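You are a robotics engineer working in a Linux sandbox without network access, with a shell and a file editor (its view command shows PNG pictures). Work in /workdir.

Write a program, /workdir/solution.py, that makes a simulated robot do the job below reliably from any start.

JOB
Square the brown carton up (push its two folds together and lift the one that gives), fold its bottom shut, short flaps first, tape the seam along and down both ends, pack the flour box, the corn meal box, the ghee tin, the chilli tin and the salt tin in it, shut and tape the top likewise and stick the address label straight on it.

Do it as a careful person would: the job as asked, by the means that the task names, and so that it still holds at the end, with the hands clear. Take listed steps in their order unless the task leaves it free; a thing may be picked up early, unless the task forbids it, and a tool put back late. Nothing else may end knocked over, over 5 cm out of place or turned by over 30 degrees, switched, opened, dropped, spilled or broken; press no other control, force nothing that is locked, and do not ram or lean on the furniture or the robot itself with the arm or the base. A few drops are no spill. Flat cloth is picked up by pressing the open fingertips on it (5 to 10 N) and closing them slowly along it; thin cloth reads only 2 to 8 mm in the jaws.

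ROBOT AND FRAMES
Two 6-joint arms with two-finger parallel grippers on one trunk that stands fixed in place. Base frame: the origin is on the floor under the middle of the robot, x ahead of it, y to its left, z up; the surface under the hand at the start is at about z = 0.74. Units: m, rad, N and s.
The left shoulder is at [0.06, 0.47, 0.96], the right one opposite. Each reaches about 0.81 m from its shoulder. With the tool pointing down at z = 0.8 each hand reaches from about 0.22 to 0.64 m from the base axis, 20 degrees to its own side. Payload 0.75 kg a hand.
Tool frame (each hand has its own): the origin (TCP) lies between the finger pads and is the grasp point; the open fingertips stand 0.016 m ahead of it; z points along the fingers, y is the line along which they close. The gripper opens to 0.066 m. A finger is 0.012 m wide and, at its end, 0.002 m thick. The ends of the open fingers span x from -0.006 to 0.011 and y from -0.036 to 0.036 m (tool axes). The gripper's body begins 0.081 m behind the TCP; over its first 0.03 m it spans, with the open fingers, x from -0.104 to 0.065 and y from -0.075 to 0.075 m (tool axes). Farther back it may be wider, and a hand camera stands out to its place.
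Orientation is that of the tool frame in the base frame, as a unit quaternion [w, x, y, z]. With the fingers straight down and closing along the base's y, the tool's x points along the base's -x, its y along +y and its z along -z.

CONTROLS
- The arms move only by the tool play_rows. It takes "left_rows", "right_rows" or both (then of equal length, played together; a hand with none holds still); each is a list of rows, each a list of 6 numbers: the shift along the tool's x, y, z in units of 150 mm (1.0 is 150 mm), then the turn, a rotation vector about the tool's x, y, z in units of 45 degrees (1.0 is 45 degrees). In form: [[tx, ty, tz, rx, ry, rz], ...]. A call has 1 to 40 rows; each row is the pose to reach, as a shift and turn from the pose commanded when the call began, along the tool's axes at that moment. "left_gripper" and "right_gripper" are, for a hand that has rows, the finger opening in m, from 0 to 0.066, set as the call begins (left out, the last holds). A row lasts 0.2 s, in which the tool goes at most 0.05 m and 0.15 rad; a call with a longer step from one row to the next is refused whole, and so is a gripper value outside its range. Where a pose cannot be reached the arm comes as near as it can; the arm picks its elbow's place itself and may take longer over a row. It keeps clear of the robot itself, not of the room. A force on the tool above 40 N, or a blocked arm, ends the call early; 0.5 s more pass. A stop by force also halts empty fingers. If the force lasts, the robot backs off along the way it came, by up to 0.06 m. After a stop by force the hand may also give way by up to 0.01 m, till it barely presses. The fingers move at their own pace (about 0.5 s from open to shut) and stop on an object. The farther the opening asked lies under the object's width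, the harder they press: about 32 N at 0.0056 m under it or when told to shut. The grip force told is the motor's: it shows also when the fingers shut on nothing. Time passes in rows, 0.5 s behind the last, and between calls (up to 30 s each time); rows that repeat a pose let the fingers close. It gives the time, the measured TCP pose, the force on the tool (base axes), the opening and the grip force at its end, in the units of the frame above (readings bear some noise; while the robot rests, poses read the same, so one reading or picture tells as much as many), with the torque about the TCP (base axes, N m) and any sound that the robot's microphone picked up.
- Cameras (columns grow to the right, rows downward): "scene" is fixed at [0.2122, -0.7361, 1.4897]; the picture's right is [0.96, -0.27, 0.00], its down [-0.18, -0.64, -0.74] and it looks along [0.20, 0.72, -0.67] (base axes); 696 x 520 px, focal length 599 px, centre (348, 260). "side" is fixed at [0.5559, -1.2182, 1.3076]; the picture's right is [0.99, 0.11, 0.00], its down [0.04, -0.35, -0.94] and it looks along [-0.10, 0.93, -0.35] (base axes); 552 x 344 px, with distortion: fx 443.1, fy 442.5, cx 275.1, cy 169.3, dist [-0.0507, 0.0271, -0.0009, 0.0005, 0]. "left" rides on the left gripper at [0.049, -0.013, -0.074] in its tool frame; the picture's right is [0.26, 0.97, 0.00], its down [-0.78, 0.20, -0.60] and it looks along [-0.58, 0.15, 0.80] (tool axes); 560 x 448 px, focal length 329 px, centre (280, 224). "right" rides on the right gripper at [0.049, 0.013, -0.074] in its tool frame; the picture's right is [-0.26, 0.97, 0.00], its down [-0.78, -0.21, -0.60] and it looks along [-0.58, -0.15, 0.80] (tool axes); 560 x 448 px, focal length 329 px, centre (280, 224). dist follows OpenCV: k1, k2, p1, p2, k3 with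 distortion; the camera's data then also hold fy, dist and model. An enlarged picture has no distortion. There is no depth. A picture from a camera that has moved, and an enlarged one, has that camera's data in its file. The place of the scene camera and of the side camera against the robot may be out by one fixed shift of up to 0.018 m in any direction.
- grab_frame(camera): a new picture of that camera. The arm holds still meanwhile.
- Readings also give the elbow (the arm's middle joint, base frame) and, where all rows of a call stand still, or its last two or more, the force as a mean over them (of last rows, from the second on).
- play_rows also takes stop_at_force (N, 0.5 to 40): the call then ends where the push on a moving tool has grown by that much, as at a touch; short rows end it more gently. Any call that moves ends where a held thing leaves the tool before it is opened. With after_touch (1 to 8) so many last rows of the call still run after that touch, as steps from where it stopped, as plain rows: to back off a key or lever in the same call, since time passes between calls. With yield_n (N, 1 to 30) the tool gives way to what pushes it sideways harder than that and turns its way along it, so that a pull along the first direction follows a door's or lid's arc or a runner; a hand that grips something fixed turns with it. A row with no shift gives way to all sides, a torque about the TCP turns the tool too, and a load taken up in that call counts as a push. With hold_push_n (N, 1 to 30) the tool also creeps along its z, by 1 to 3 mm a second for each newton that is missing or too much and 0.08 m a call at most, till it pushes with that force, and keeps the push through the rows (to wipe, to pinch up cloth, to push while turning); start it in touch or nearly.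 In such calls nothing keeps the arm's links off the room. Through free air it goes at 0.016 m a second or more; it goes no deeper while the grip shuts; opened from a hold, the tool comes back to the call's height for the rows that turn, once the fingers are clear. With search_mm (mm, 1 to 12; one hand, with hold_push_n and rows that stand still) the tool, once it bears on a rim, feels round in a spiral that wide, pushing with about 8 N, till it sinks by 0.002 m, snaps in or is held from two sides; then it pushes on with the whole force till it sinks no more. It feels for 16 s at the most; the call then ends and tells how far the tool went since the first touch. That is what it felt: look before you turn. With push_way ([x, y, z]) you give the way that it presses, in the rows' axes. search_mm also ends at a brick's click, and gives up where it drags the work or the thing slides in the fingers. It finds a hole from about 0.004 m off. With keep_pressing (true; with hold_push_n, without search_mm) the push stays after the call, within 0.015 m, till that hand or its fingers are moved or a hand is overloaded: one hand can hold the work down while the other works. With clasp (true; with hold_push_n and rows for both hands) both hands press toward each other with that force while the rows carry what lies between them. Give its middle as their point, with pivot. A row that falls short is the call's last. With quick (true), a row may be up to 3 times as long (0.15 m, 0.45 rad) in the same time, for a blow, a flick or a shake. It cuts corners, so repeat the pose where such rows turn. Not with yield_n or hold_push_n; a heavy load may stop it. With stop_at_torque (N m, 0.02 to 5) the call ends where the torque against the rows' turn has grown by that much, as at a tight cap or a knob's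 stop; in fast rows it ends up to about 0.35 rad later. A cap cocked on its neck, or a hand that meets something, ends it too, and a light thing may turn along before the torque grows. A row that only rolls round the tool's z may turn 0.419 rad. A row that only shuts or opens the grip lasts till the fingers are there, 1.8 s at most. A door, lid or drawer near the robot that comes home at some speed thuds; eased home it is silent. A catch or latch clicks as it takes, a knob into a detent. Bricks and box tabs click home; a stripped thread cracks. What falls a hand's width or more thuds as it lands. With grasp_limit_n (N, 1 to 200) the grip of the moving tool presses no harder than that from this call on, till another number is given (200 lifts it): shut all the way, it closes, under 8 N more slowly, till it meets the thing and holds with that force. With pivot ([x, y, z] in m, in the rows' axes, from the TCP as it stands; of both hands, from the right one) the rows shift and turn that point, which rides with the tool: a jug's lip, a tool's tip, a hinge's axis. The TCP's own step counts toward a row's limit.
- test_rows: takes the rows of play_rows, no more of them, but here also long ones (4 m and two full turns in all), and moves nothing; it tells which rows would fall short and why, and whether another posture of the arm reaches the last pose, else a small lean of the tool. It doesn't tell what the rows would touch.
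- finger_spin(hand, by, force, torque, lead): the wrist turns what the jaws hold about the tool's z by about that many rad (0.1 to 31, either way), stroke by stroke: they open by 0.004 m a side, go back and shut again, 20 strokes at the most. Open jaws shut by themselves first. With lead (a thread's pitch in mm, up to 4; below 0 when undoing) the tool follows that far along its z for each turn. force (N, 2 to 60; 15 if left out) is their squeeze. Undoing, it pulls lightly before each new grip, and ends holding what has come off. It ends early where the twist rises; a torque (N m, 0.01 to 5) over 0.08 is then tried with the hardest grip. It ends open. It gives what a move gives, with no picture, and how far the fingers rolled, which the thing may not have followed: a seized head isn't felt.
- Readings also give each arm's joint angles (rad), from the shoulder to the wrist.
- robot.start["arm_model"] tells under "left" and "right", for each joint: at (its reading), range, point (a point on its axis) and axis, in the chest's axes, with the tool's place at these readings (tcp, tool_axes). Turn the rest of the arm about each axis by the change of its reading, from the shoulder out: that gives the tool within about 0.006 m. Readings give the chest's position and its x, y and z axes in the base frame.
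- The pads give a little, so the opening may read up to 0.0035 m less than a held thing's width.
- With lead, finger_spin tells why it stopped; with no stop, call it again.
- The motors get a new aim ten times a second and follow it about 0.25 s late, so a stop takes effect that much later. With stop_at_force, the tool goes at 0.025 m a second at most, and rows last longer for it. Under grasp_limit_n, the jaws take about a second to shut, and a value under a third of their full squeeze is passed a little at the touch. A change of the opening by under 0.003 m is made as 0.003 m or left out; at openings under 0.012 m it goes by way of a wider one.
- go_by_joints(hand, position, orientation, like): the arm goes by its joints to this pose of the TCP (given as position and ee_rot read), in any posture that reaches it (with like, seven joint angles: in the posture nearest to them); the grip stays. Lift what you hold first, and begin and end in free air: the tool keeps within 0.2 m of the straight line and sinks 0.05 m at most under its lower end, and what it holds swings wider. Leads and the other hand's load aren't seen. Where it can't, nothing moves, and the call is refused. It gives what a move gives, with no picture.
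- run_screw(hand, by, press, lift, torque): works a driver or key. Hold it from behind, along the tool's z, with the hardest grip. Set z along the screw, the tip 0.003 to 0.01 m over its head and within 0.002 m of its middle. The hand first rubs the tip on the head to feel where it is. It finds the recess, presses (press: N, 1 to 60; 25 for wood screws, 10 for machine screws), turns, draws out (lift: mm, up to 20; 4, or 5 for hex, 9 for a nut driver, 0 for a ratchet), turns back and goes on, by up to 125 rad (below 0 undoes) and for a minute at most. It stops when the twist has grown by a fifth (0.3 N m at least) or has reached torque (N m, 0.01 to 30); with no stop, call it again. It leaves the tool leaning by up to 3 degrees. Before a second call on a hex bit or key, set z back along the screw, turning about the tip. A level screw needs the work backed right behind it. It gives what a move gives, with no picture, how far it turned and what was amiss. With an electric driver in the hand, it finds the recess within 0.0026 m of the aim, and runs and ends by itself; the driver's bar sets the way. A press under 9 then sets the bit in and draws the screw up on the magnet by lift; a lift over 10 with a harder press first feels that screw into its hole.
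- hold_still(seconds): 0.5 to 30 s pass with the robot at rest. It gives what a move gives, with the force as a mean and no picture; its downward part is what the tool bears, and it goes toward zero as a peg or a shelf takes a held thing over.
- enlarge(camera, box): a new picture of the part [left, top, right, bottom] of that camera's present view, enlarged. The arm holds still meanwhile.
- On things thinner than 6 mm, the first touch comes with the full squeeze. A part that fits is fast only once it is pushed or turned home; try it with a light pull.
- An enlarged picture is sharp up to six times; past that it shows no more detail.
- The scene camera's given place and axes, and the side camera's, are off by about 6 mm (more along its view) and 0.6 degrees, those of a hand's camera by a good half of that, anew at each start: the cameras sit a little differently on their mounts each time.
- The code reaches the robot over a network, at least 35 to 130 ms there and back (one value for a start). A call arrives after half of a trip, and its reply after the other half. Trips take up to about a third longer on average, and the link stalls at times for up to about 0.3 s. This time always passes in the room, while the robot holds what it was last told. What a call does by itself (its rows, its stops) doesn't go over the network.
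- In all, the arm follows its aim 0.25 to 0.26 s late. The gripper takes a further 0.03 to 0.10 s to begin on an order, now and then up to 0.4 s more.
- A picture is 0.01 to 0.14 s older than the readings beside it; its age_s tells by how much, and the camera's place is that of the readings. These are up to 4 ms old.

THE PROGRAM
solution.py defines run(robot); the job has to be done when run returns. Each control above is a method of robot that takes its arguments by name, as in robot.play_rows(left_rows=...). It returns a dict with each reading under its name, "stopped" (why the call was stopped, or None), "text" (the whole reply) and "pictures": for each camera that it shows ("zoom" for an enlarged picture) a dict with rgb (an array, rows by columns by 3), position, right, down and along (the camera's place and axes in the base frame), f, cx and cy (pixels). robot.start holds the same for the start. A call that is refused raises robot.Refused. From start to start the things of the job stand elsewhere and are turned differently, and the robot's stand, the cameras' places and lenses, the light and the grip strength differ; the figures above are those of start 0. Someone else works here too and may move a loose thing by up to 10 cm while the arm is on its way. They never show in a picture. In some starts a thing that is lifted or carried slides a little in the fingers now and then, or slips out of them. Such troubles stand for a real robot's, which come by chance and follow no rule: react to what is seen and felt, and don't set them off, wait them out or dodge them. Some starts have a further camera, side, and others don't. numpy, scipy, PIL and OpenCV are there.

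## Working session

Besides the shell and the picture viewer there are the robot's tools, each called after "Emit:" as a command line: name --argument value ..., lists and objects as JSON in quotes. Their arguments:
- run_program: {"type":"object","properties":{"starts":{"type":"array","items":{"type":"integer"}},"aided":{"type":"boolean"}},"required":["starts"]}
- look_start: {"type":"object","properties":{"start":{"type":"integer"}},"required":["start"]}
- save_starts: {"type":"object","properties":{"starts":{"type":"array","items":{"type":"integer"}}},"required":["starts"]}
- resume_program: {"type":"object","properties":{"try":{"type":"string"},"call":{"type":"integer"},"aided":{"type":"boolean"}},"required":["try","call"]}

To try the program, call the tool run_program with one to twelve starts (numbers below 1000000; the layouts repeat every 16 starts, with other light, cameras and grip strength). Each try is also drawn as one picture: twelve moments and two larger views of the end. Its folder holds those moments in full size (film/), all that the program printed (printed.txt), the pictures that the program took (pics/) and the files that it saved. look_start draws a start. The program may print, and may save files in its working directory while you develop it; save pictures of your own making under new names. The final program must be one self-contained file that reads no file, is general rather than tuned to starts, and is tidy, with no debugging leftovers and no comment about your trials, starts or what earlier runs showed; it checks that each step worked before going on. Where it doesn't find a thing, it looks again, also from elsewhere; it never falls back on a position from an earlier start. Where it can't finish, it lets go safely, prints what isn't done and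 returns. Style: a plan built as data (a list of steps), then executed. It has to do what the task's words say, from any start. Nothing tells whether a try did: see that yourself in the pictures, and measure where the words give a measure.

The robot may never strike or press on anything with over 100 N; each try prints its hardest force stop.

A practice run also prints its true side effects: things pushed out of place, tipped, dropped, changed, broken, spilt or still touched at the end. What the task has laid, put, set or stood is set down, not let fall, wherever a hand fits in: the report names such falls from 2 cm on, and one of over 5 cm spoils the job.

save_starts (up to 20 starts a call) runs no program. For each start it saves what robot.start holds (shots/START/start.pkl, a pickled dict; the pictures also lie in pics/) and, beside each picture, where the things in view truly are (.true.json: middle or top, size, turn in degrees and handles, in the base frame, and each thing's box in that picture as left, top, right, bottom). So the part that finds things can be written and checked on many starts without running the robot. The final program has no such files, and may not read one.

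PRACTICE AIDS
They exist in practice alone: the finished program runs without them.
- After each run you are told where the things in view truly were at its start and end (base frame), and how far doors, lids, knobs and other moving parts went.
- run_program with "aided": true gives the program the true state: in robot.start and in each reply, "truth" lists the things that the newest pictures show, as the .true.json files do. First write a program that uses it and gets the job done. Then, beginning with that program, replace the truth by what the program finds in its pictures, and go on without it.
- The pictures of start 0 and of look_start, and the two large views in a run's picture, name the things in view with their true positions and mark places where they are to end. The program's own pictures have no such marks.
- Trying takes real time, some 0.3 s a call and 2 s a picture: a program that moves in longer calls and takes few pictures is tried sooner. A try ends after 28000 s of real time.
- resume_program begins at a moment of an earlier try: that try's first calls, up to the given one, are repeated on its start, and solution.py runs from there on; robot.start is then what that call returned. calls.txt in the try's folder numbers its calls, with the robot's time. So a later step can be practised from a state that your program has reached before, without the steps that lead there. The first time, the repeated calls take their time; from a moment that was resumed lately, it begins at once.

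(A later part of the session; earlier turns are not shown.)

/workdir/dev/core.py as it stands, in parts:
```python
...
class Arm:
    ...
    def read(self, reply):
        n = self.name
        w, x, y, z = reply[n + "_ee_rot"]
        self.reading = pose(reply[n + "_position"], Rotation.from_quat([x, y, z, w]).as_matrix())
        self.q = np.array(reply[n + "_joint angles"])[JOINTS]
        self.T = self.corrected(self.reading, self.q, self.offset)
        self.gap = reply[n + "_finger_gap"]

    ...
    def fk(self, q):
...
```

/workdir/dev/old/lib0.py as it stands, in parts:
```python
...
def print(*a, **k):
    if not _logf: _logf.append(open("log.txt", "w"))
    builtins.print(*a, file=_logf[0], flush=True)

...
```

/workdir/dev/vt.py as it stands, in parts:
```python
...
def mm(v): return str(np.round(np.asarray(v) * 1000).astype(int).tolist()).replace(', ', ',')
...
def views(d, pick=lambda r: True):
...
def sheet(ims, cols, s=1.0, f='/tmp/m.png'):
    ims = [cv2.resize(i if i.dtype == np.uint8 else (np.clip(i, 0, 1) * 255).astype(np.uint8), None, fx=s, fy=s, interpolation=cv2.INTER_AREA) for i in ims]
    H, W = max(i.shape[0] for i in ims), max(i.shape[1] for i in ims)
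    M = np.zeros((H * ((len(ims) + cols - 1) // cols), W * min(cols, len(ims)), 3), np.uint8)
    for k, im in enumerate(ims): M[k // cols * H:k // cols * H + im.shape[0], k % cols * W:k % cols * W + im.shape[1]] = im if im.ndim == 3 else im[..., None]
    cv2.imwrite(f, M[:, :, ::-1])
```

View /tmp/m.png

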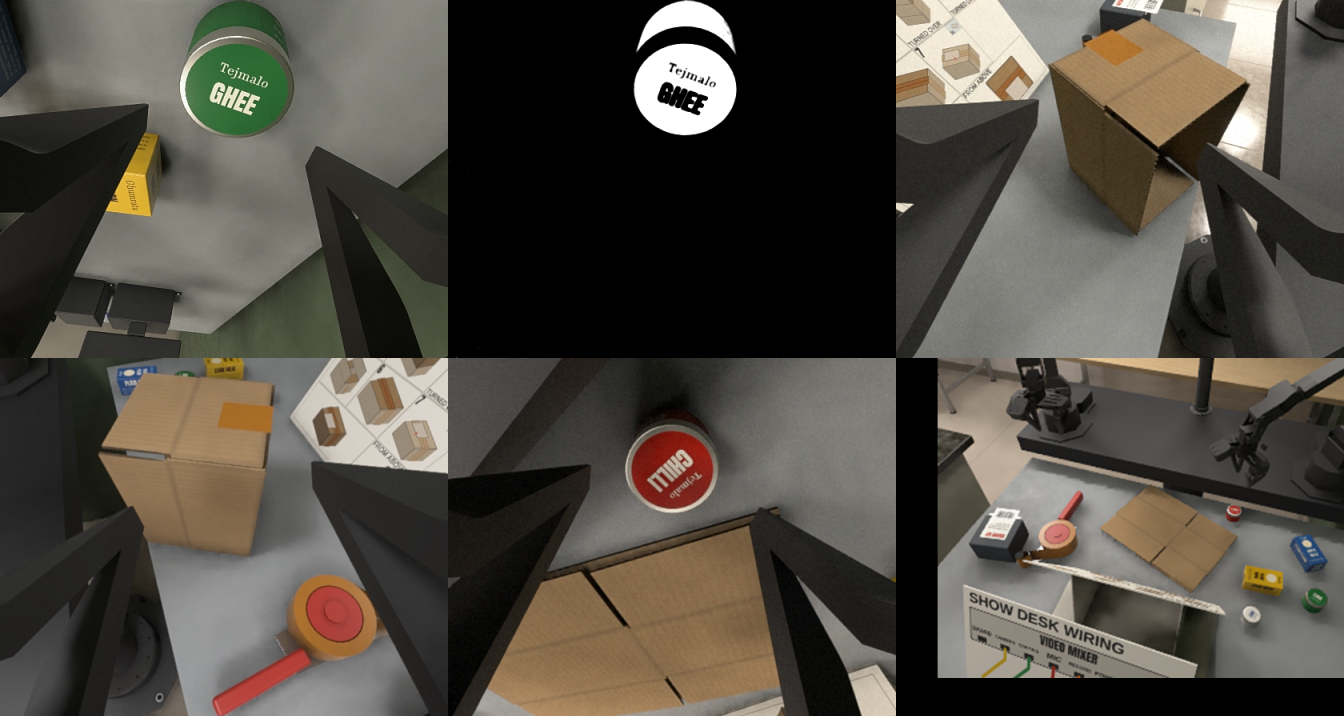

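```bash
cd /workdir/dev; cat > /tmp/a.py <<'E'
exec(open('/workdir/dev/vt.py').read())
import re
for k in (10, 13, 15, 0, 4):
    V = views(f'106_start{k}', lambda r: r['arm'] == 'left')
    qs = np.array([v.q for v in V])
    for v in sorted(V, key=lambda v: v.q[1])[:4]:
        print(k, v.n, v.step, v.q.round(2), 'elbow', mm(v.arm.fk(v.q)[1][2]), 'tcp', mm(v.T[:3, 3]))
print(V[0].arm.limits.T)
ims = [cv2.imread(f'/workdir/shots/{k}/pics/000_scene.png') for k in (10, 13)]
print(glob.glob('/workdir/shots/10/pics/*png'))
ims = [cv2.imread(f)[:, :, ::-1] for k in (10, 13, 15) for f in glob.glob(f'/workdir/shots/{k}/pics/*png') if 'scene' in f or 'side' in f]
sheet(ims, 3, 0.7)
E
python3 /tmp/a.py; grep -n -B2 -A2 "leant" ../runs/106_start15/calls.txt | head; head -c 600 ../runs/106_start15/calls.txt
```

```text
10 17 1 [-0.11 -0.85  2.4   0.03  0.99  2.89] elbow [-124,453,1203] tcp [290,492,1048]
10 20 1 [ 0.56 -0.82  2.4   0.04  1.    2.87] elbow [-90,568,1208] tcp [254,343,1040]
10 25 2 [ 0.86 -0.64  2.38  0.04  0.89  2.87] elbow [-24,571,1236] tcp [231,265,1015]
10 16 1 [ 0.56 -0.63  2.29  0.04  0.88  2.88] elbow [-48,540,1237] tcp [301,314,1049]
13 20 1 [ 0.61 -0.83  2.4  -0.    0.97  2.92] elbow [-90,573,1206] tcp [251,339,1042]
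13 23 1 [-0.13 -0.74  2.27  0.    1.17  2.92] elbow [-98,449,1221] tcp [286,500,1056]
13 76 10 [ 0.03 -0.74  2.44  0.01  0.92  2.92] elbow [-98,474,1222] tcp [299,463,1009]
13 24 1 [-0.08 -0.71  2.46  0.02  0.6   2.92] elbow [-91,458,1225] tcp [346,491,1033]
15 20 1 [ 0.57 -0.82  2.39  0.03  0.99  2.85] elbow [-88,570,1208] tcp [253,340,1041]
15 23 1 [-0.16 -0.73  2.25  0.05  1.19  2.84] elbow [-95,449,1223] tcp [289,498,1058]
15 61 7 [ 0.22 -0.72  2.48  1.26  0.97  1.33] elbow [-90,506,1224] tcp [262,263,1095]
15 57 7 [ 0.22 -0.72  2.47  1.26  0.97  1.32] elbow [-88,506,1225] tcp [263,263,1096]
0 75 10 [-0.04 -0.69  2.42 -0.08  0.89  2.94] elbow [-85,461,1229] tcp [310,487,1010]
0 17 1 [-0.07 -0.67  2.33 -0.07  0.87  2.92] elbow [-81,456,1231] tcp [333,496,1048]
0 70 10 [ 0.38 -0.65  2.4  -0.09  0.87  2.94] elbow [-66,517,1235] tcp [306,381,1010]
0 113 13 [ 0.21 -0.53  2.5   1.28  0.94  1.15] elbow [-41,488,1248] tcp [297,266,1059]
4 17 1 [-0.1  -0.68  2.33  0.05  0.88  2.89] elbow [-80,458,1231] tcp [331,494,1044]
4 22 2 [ 0.41 -0.61  2.48  0.06  0.57  2.88] elbow [-50,520,1241] tcp [328,347,1000]
4 24 2 [ 0.41 -0.6   2.48  0.06  0.57  2.88] elbow [-49,519,1241] tcp [329,348,999]
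4 54 9 [ 0.18 -0.55  2.5   1.4   0.94  1.11] elbow [-41,490,1248] tcp [296,263,1059]
[[-3.054 -1.815  0.035 -3.054 -1.833 -3.054]
 [ 3.054  1.222  3.107  3.054  2.199  3.054]]
['/workdir/shots/10/pics/000_scene.png', '/workdir/shots/10/pics/000_left.png', '/workdir/shots/10/pics/000_right.png', '/workdir/shots/10/pics/000_side.png']
1 1.2 s play_rows
2 3.4 s play_rows
3 4.1 s play_rows
4 8.1 s play_rows
5 8.2 s grab_frame
6 12.2 s play_rows
7 16.0 s play_rows
8 16.1 s grab_frame
9 19.9 s play_rows
10 25.9 s play_rows
11 25.9 s grab_frame
12 27.8 s play_rows
13 27.9 s grab_frame
14 30.9 s play_rows
15 31.0 s grab_frame
16 35.6 s play_rows
17 35.8 s grab_frame
18 37.4 s play_rows
19 37.4 s grab_frame
20 39.8 s play_rows
21 39.9 s grab_frame
22 43.1 s play_rows
23 43.4 s grab_frame
24 47.8 s play_rows
25 54.3 s play_rows
26 54.3 s grab_frame
27 56.2 s play_rows
28 56.3 s grab_frame
29 60.3 s play_rows
30 60.4 s grab_frame
31
```

View /tmp/m.png

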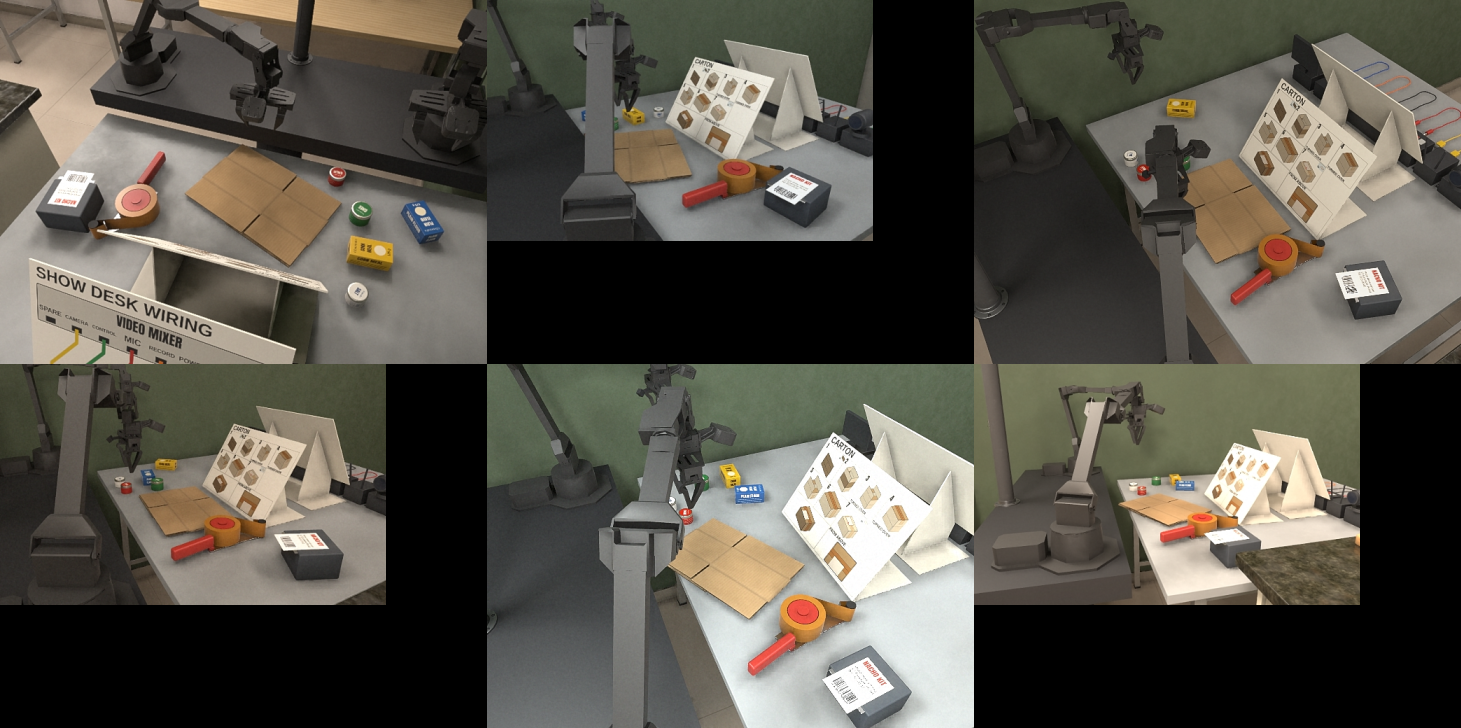

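```bash
cd /workdir/dev; wc -l *.py; cat core.py
```

```text
    41 c1.py
   412 core.py
   139 dbg.py
    39 dry.py
    24 dryhook.py
     4 ed.py
   218 j0.py
   214 j1.py
   266 j2.py
   209 j3.py
   132 j4.py
    60 j5.py
    31 mont.py
    14 off.py
    17 p1.py
    62 plan.py
   190 poses.py
    17 recal.py
    22 topv.py
    28 ut.py
    11 v1.py
    17 v2.py
     8 v3.py
    17 v4.py
     7 v5.py
     3 v6.py
   304 vis.py
    38 vt.py
  2544 total
import collections
import contextlib
import copy
import itertools
import math

import cv2
import numpy as np
from scipy.ndimage import map_coordinates
from scipy.spatial.transform import Rotation

rad, deg = math.radians, math.degrees
X, Y, UP = np.eye(3)
TABLE = 0.74
TIP = 0.016


class Trouble(Exception):
    """A step did not work and cannot be mended."""


# ---------------------------------------------------------------- geometry

def unit(v):
    v = np.asarray(v, float)
    return v / np.linalg.norm(v)


def heading(angle):
    return np.array([math.cos(angle), math.sin(angle), 0.0])


def wrap(angle, period=2 * math.pi):
    return (angle + period / 2) % period - period / 2


def rotm(axis, angle):
    x, y, z = unit(axis)
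    K = np.array([[0, -z, y], [z, 0, -x], [-y, x, 0]])
    return np.eye(3) + math.sin(angle) * K + (1 - math.cos(angle)) * K @ K


def rotvec(R):
    return Rotation.from_matrix(R).as_rotvec()


def pose(p, R=None):
    T = np.eye(4)
    T[:3, 3] = p
    if R is not None:
        T[:3, :3] = R
    return T


def level(p, yaw):
    return pose(p, rotm(UP, yaw))


def inv(T):
    return pose(-T[:3, :3].T @ T[:3, 3], T[:3, :3].T)


def at(T, p):
    return np.asarray(p, float) @ T[:3, :3].T + T[:3, 3]


def axes(z, y=None, x=None):
    """The rotation with this z axis whose y (or x) axis lies nearest to the one given."""
    z = unit(z)
    if y is not None:
        y = unit(np.asarray(y, float) - z * np.dot(y, z))
        return np.column_stack([np.cross(y, z), y, z])
    x = unit(np.asarray(x, float) - z * np.dot(x, z))
    return np.column_stack([x, np.cross(z, x), z])


def slant(degrees, toward):
    """The direction that leans so far from straight down toward a level one."""
    return -UP * math.cos(rad(degrees)) + np.asarray(toward) * math.sin(rad(degrees))


def tip(p, R):
    """The tool pose whose fingertips stand at p."""
    return pose(np.asarray(p, float) - TIP * R[:, 2], R)


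def shifted(T, d):
    return pose(T[:3, 3] + np.asarray(d, float), T[:3, :3])


def backed(T, d):
    return shifted(T, -d * T[:3, 2])


def swung(T, point, axis, angle):
    R = rotm(axis, angle)
    return pose(point + R @ (T[:3, 3] - point), R @ T[:3, :3])


def blend(A, B, s):
    turn = Rotation.from_rotvec(s * rotvec(A[:3, :3].T @ B[:3, :3])).as_matrix()
    return pose(A[:3, 3] + s * (B[:3, 3] - A[:3, 3]), A[:3, :3] @ turn)


def carried(T, A, B):
    """T, shifted and turned on the spot as much as it takes from A to B."""
    return pose(T[:3, 3] + B[:3, 3] - A[:3, 3], B[:3, :3] @ A[:3, :3].T @ T[:3, :3])


def twist(v):
    return pose(v[3:], Rotation.from_rotvec(v[:3]).as_matrix())


def yaw_of(T):
    return math.atan2(T[1, 0], T[0, 0])


def apart(A, B):
    return np.linalg.norm(A[:3, 3] - B[:3, 3]), np.linalg.norm(rotvec(A[:3, :3].T @ B[:3, :3]))


def camera_pose(picture):
    return pose(picture["position"], np.column_stack([picture[k] for k in ("right", "down", "along")]))


# ---------------------------------------------------------------- the arms

REACH, FULL_REACH = 0.585, 0.599
JOINTS = [0, 1, 3, 4, 5, 6]
STIFFNESS = np.array([65.0, 300, 300, 30, 80, 13])
HAND = np.array([[0, 0.036, TIP], [0, -0.036, TIP], [0, 0.075, -0.078], [0, -0.075, -0.078], [0.066, 0, -0.075],
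                 [-0.11, 0, -0.10], [-0.11, 0, -0.145], [0.04, 0, -0.2], [-0.04, 0, -0.2]])


class Arm:
    """One arm: its kinematics, its readings, where it is meant to be (aim) and what it was told (cmd)."""

    def __init__(self, name, start):
        model, chest = start["arm_model"][name], np.array(start["chest position"])
        self.name = name
        self.side = 1 if name == "left" else -1
        self.zero = np.array(model["at"])[JOINTS]
        self.limits = np.array(model["range"])[JOINTS]
        self.points = np.array(model["point"])[JOINTS] + chest
        self.axes = np.array([unit(model["axis"][i]) for i in JOINTS])
        R = np.array(model["tool_axes"]).T
        self.home = pose(np.array(model["tcp"]) + chest, axes(R[:, 2], y=R[:, 1]))
        self.shoulder = self.points[1]
        self.offset, self.lens = np.zeros(6), np.zeros(6)
        self.park = pose([0.33, 0.33 * self.side, 1.03], axes(-UP, y=Y))
        self.hold(None)
        self.read(start)
        self.rebase()
        self.mount = inv(self.reading) @ camera_pose(start["pictures"][name])

    def read(self, reply):
        n = self.name
        w, x, y, z = reply[n + "_ee_rot"]
        self.reading = pose(reply[n + "_position"], Rotation.from_quat([x, y, z, w]).as_matrix())
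        self.q = np.array(reply[n + "_joint angles"])[JOINTS]
        self.T = self.corrected(self.reading, self.q, self.offset)
        self.gap = reply[n + "_finger_gap"]

    def corrected(self, T, q, offset):
        """Where the tool is when it reads T at the joint readings q, if these are out by offset."""
        return carried(T, self.fk(q - self.offset)[0], self.fk(q - self.offset + offset)[0])

    def calibrate(self, offset, lens):
        """Take over by how much the joints' readings and the place of the hand's camera are out."""
        self.aim = carried(self.aim, self.fk(self.q_aim)[0], self.fk(self.q_aim - self.offset + offset)[0])
        self.offset, self.lens = offset, lens
        self.T = self.corrected(self.reading, self.q, offset)

    def hold(self, weight, middle=(0, 0, 0), contact=(0, 0, TIP)):
        """Note what the hand carries: its weight (N), its middle and the point that it pushes with (tool frame)."""
        self.burden, self.contact = (weight or 0.0, np.array(middle, float)), np.array(contact, float)

    def rebase(self):
        """Begin anew from where the arm is, as the robot does after a stop."""
        self.aim, self.cmd = self.T, self.reading
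        self.q_aim = self.ik(self.T, self.q)[0]
        self.slack, self.push, self.trim = np.zeros(6), np.zeros(3), np.zeros(3)

    @property
    def tips(self):
        return at(self.T, [0, 0, TIP])

    @property
    def lag(self):
        """How far the fingertips are short of their aim."""
        return at(self.aim, [0, 0, TIP]) - self.tips

    def fk(self, q):
        R, t = np.eye(3), np.zeros(3)
        points, lines = np.empty((6, 3)), np.empty((6, 3))
        for i in range(6):
            points[i], lines[i] = R @ self.points[i] + t, R @ self.axes[i]
            R = R @ rotm(self.axes[i], q[i] + self.offset[i] - self.zero[i])
            t = points[i] - R @ self.points[i]
        return pose(t, R) @ self.home, points, lines

    def ik(self, T, q, rounds=40):
        q = np.array(q, float)
        for _ in range(rounds):
            F, points, lines = self.fk(q)
            e = np.r_[T[:3, 3] - F[:3, 3], 0.2 * rotvec(T[:3, :3] @ F[:3, :3].T)]
            if np.linalg.norm(e) < 1e-4:
                break
            J = np.vstack([np.cross(lines, F[:3, 3] - points).T, 0.2 * lines.T])
            d = J.T @ np.linalg.solve(J @ J.T + 1e-4 * np.eye(6), e)
            q = np.clip(q + d * min(1, 0.4 / np.abs(d).max()), self.limits[:, 0], self.limits[:, 1])
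        return q, np.linalg.norm(e)

    def postures(self, T):
        """The joint angles, elbow up, that reach T."""
        found = []
        for roll in (-2.2, -0.7, 0.7, 2.2):
            for bend in (-1.0, 1.0):
                for spin in (-1.6, 1.6):
                    q, miss = self.ik(T, [0.6, 0.3, 1.5, roll, bend, spin], 25)
                    if miss < 3e-4 and all(np.abs(q - other).max() > 0.1 for other in found):
                        found.append(q)
        return found

    def room(self, q, poses):
        """How far (rad) the joints stay from their limits and from a stretched wrist along poses; -1 if out of reach."""
        least, T = 1.0, self.fk(q)[0]
        for goal in poses:
            d, a = apart(T, goal)
            n = max(1, math.ceil(max(d / 0.04, a / 0.15)))
            for i in range(n):
                nxt, miss = self.ik(blend(T, goal, (i + 1) / n), q, 12)
                if miss > 3e-4 or np.abs(nxt - q).max() > 0.7:
                    return -1.0
                q = nxt
                least = min(least, (q - self.limits[:, 0]).min(), (self.limits[:, 1] - q).min(), abs(q[4]))
            T = goal
        return least

    def route(self, q_goal):
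        """Joint angles by which the wrist turns evenly to q_goal while no part of the hand sinks on the way."""
        ends = self.aim, self.fk(q_goal)[0]
        lowest = [at(T, HAND)[:, 2].min() for T in ends]
        n = math.ceil(max(apart(*ends)[0] / 0.035, np.abs(q_goal - self.q_aim).max() / 0.1, 1))
        way = []
        for s in np.arange(1, n) / n:
            q = self.q_aim + s * (q_goal - self.q_aim)
            for _ in range(8):
                F, points, lines = self.fk(q)
                e = blend(*ends, s)[:3, 3] - F[:3, 3]
                e[2] = lowest[0] + s * (lowest[1] - lowest[0]) - at(F, HAND)[:, 2].min()
                J = np.cross(lines[:3], F[:3, 3] - points[:3]).T
                q[:3] += np.clip(J.T @ np.linalg.solve(J @ J.T + 2e-3 * np.eye(3), e), -0.2, 0.2)
                q[2] = np.clip(q[2], 0.6, 2.8)
            way.append(q)
        return way + [q_goal]

    def span(self, T):
        """How far the wrist is from the shoulder with the tool at T."""
        return np.linalg.norm(at(T, [0, 0, -0.2]) - self.shoulder)

    def drawn_in(self, T, reach=FULL_REACH):
        """T, shifted level toward the shoulder as far as it takes to bring the wrist within reach."""
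        d = at(T, [0, 0, -0.2]) - self.shoulder
        beyond = np.linalg.norm(d[:2]) - math.sqrt(max(reach ** 2 - d[2] ** 2, 0))
        return shifted(T, -beyond * unit(d * [1, 1, 0])) if beyond > 0 else T

    def gaze(self, eye, target, down=-UP):
        """The tool pose that puts the hand's camera at eye, with target in its picture above the fingers."""
        return pose(eye, axes(np.asarray(target) - eye, y=down) @ rotm(X, -0.2)) @ inv(self.mount)

    def give(self, way):
        """How far (m) the fingertips yield along way for each newton along it."""
        F, points, lines = self.fk(self.q_aim)
        return float(((np.cross(lines, at(F, self.contact) - points) @ way) ** 2 / STIFFNESS).sum())

    def advance(self, T, push):
        """Aim at T with this push at the fingertips; returns the pose to command, which leads by the joints' give."""
        q, _ = self.ik(shifted(T, self.trim), self.q_aim)
        F, points, lines = self.fk(q)
        lever = np.cross(lines[1], points[4] - points[1])[2]
        low = np.array([-0.003, min(0.068 * lever, -0.008), -0.016, -0.003, -0.004, -0.004])
        high = np.array([0.003, 0.010 * lever, 0.0, 0.003, 0.004, 0.004])
        give = np.cross(lines, at(F, self.contact) - points) / STIFFNESS[:, None]
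        sag = np.cross(lines, at(F, self.burden[1]) - points)[:, 2] * self.burden[0] / STIFFNESS
        self.slack = np.clip(self.slack + 3 * (q - self.q_aim) + 4 * give @ (push - self.push), low, high)
        self.aim, self.q_aim, self.push = T, q, push
        return carried(shifted(T, self.trim), F, self.fk(q - self.offset + self.slack + sag + give @ push)[0])


class Bot:
    """Moves both arms through absolute poses."""

    def __init__(self, robot):
        self.robot = robot
        self.last, self.sounds = robot.start, ""
        self.L, self.R = Arm("left", robot.start), Arm("right", robot.start)
        self.arms = (self.L, self.R)

    def took(self, reply):
        self.last = reply
        self.sounds += str(reply.get("heard") or "") + " "
        for arm in self.arms:
            arm.read(reply)
        return reply

    def listen(self):
        """What has been heard since the last time."""
        sounds, self.sounds = self.sounds, ""
        return sounds

    def tell(self, arm, T, q):
        """Command the pose T outright, in the posture q."""
        x, y, z, w = Rotation.from_matrix(T[:3, :3]).as_quat()
        like = np.insert(q, 2, 0.0).tolist()
        try:
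            self.took(self.robot.go_by_joints(hand=arm.name, position=T[:3, 3].tolist(), orientation=[w, x, y, z], like=like))
        except self.robot.Refused:
            log("      REFUSED", sys.exc_info()[1])  #D
            return False
        arm.cmd = T
        return not self.last["stopped"]

    def anchor(self, arm):
        """Make the arm's command the one that keeps it where it is, after it has fallen short."""
        log("      ANCHOR", arm.name, mm(arm.lag))  #D
        slack = arm.slack
        arm.rebase()
        arm.slack = slack
        arm.cmd = arm.advance(arm.aim, arm.push)
        self.tell(arm, arm.cmd, arm.q)

    def change_posture(self, arm, q_goal):
        """Go to q_goal by rows, but by the joints where the wrist passes through its stretched position."""
        log("      route", arm.name, arm.q_aim.round(2), q_goal.round(2)) if VERBOSE else 0  #D
        way, side = arm.route(q_goal), np.sign(arm.q_aim[4])
        before = [q for q in way if q[4] * side > 0.25 or q_goal[4] * side > 0]
        after = [q for q in way[len(before):] if q[4] * side < -0.25] or way[len(before):][-1:]
        if before and self.move({arm: [arm.fk(q)[0] for q in before]}, step=0.04, turn=0.14):
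            return
        if after:
            arm.q_aim = after[0]
            if not self.tell(arm, arm.advance(arm.fk(after[0])[0], arm.push), after[0]):
                return self.anchor(arm)
            self.move({arm: [arm.fk(q)[0] for q in after]}, step=0.04, turn=0.14)

    def ready(self, arm, poses):
        """Take the arm through free air to the first of poses, in a posture from which it can follow the others."""
        arm.trim, poses = np.zeros(3), [arm.drawn_in(T) for T in poses]
        for attempt in range(3):
            if attempt and arm.tips[2] < TABLE + 0.2:
                self.move({arm: shifted(arm.aim, 0.06 * UP)})
            if arm.room(arm.q_aim, poses) > 0.15:
                self.move({arm: poses[0]}, step=0.04, turn=0.13)
            else:
                scored = [(min(arm.room(q, poses), 0.3) - 0.03 * np.abs(q - arm.q).sum(), tuple(q)) for q in arm.postures(poses[0])]
                if not scored or max(scored)[0] < -0.5:
                    break
                self.change_posture(arm, np.array(max(scored)[1]))
            if apart(arm.T, arm.aim)[0] > 0.025:
                self.anchor(arm)
            arm.q_aim = arm.ik(arm.aim, arm.q)[0]
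            if apart(arm.aim, poses[0])[0] < 0.001 and arm.room(arm.q_aim, poses) > 0:
                return
        raise Trouble(f"the {arm.name} arm cannot reach its work")

    def settle(self, *arms):
        """Make up, in the moves that follow, for how far these hands rest from their aims in free air."""
        for arm in arms:
            arm.trim = np.clip(arm.trim + arm.lag, -0.02, 0.02)

    def move(self, ways, grips=None, pushes=None, step=0.03, turn=0.11, rest=0, **options):
        """Take each arm in ways through its poses, together. Returns why it was stopped, or None."""
        grips, pushes = grips or {}, pushes or {}
        ways = {arm: [arm.drawn_in(T) for T in np.reshape(w, (-1, 4, 4))] for arm, w in ways.items()}
        for arm in list(grips) + list(pushes):
            ways.setdefault(arm, [arm.aim])
        legs = max(len(w) for w in ways.values())
        ways = {arm: [arm.aim] + w + [w[-1]] * (legs - len(w)) for arm, w in ways.items()}
        aims = {arm: [] for arm in ways}
        for i in range(legs):
            spans = [apart(w[i], w[i + 1]) for w in ways.values()]
            n = max(1, *(math.ceil(max(d / step, a / turn)) for d, a in spans))
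            for arm, w in ways.items():
                aims[arm] += [blend(w[i], w[i + 1], (j + 1) / n) for j in range(n)]
        cmds = {}
        for arm, poses in aims.items():
            first, last = arm.push, np.asarray(pushes.get(arm, np.zeros(3)), float)
            cmds[arm] = [arm.cmd] + [arm.advance(T, first + (last - first) * (j + 1) / len(poses)) for j, T in enumerate(poses)]
        rows = {arm: [] for arm in ways}
        for i in range(len(next(iter(aims.values())))):
            spans = [apart(c[i], c[i + 1]) for c in cmds.values()]
            n = max(1, *(math.ceil(max(d / min(0.048, step + 0.008), a / 0.145)) for d, a in spans))
            for arm, c in cmds.items():
                rows[arm] += [blend(c[i], c[i + 1], (j + 1) / n) for j in range(n)]
        for arm in rows:
            rows[arm] += rows[arm][-1:] * rest
        for i in range(0, len(next(iter(rows.values()))), 40):
            call = dict(options)
            for arm, poses in rows.items():
                steps = [inv(arm.cmd) @ T for T in poses[i:i + 40]]
                call[arm.name + "_rows"] = [np.r_[D[:3, 3] / 0.15, rotvec(D[:3, :3]) / (math.pi / 4)].tolist() for D in steps]
                arm.cmd = poses[i:i + 40][-1]
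                if i == 0 and arm in grips:
                    call[arm.name + "_gripper"] = float(grips[arm])
            stopped = self.took(self.robot.play_rows(**call))["stopped"]
            if stopped or "out of reach" in self.last["text"]:
                for arm in rows:
                    (Arm.rebase if stopped else self.anchor)(arm)
                return stopped or "out of reach"
        return None
```

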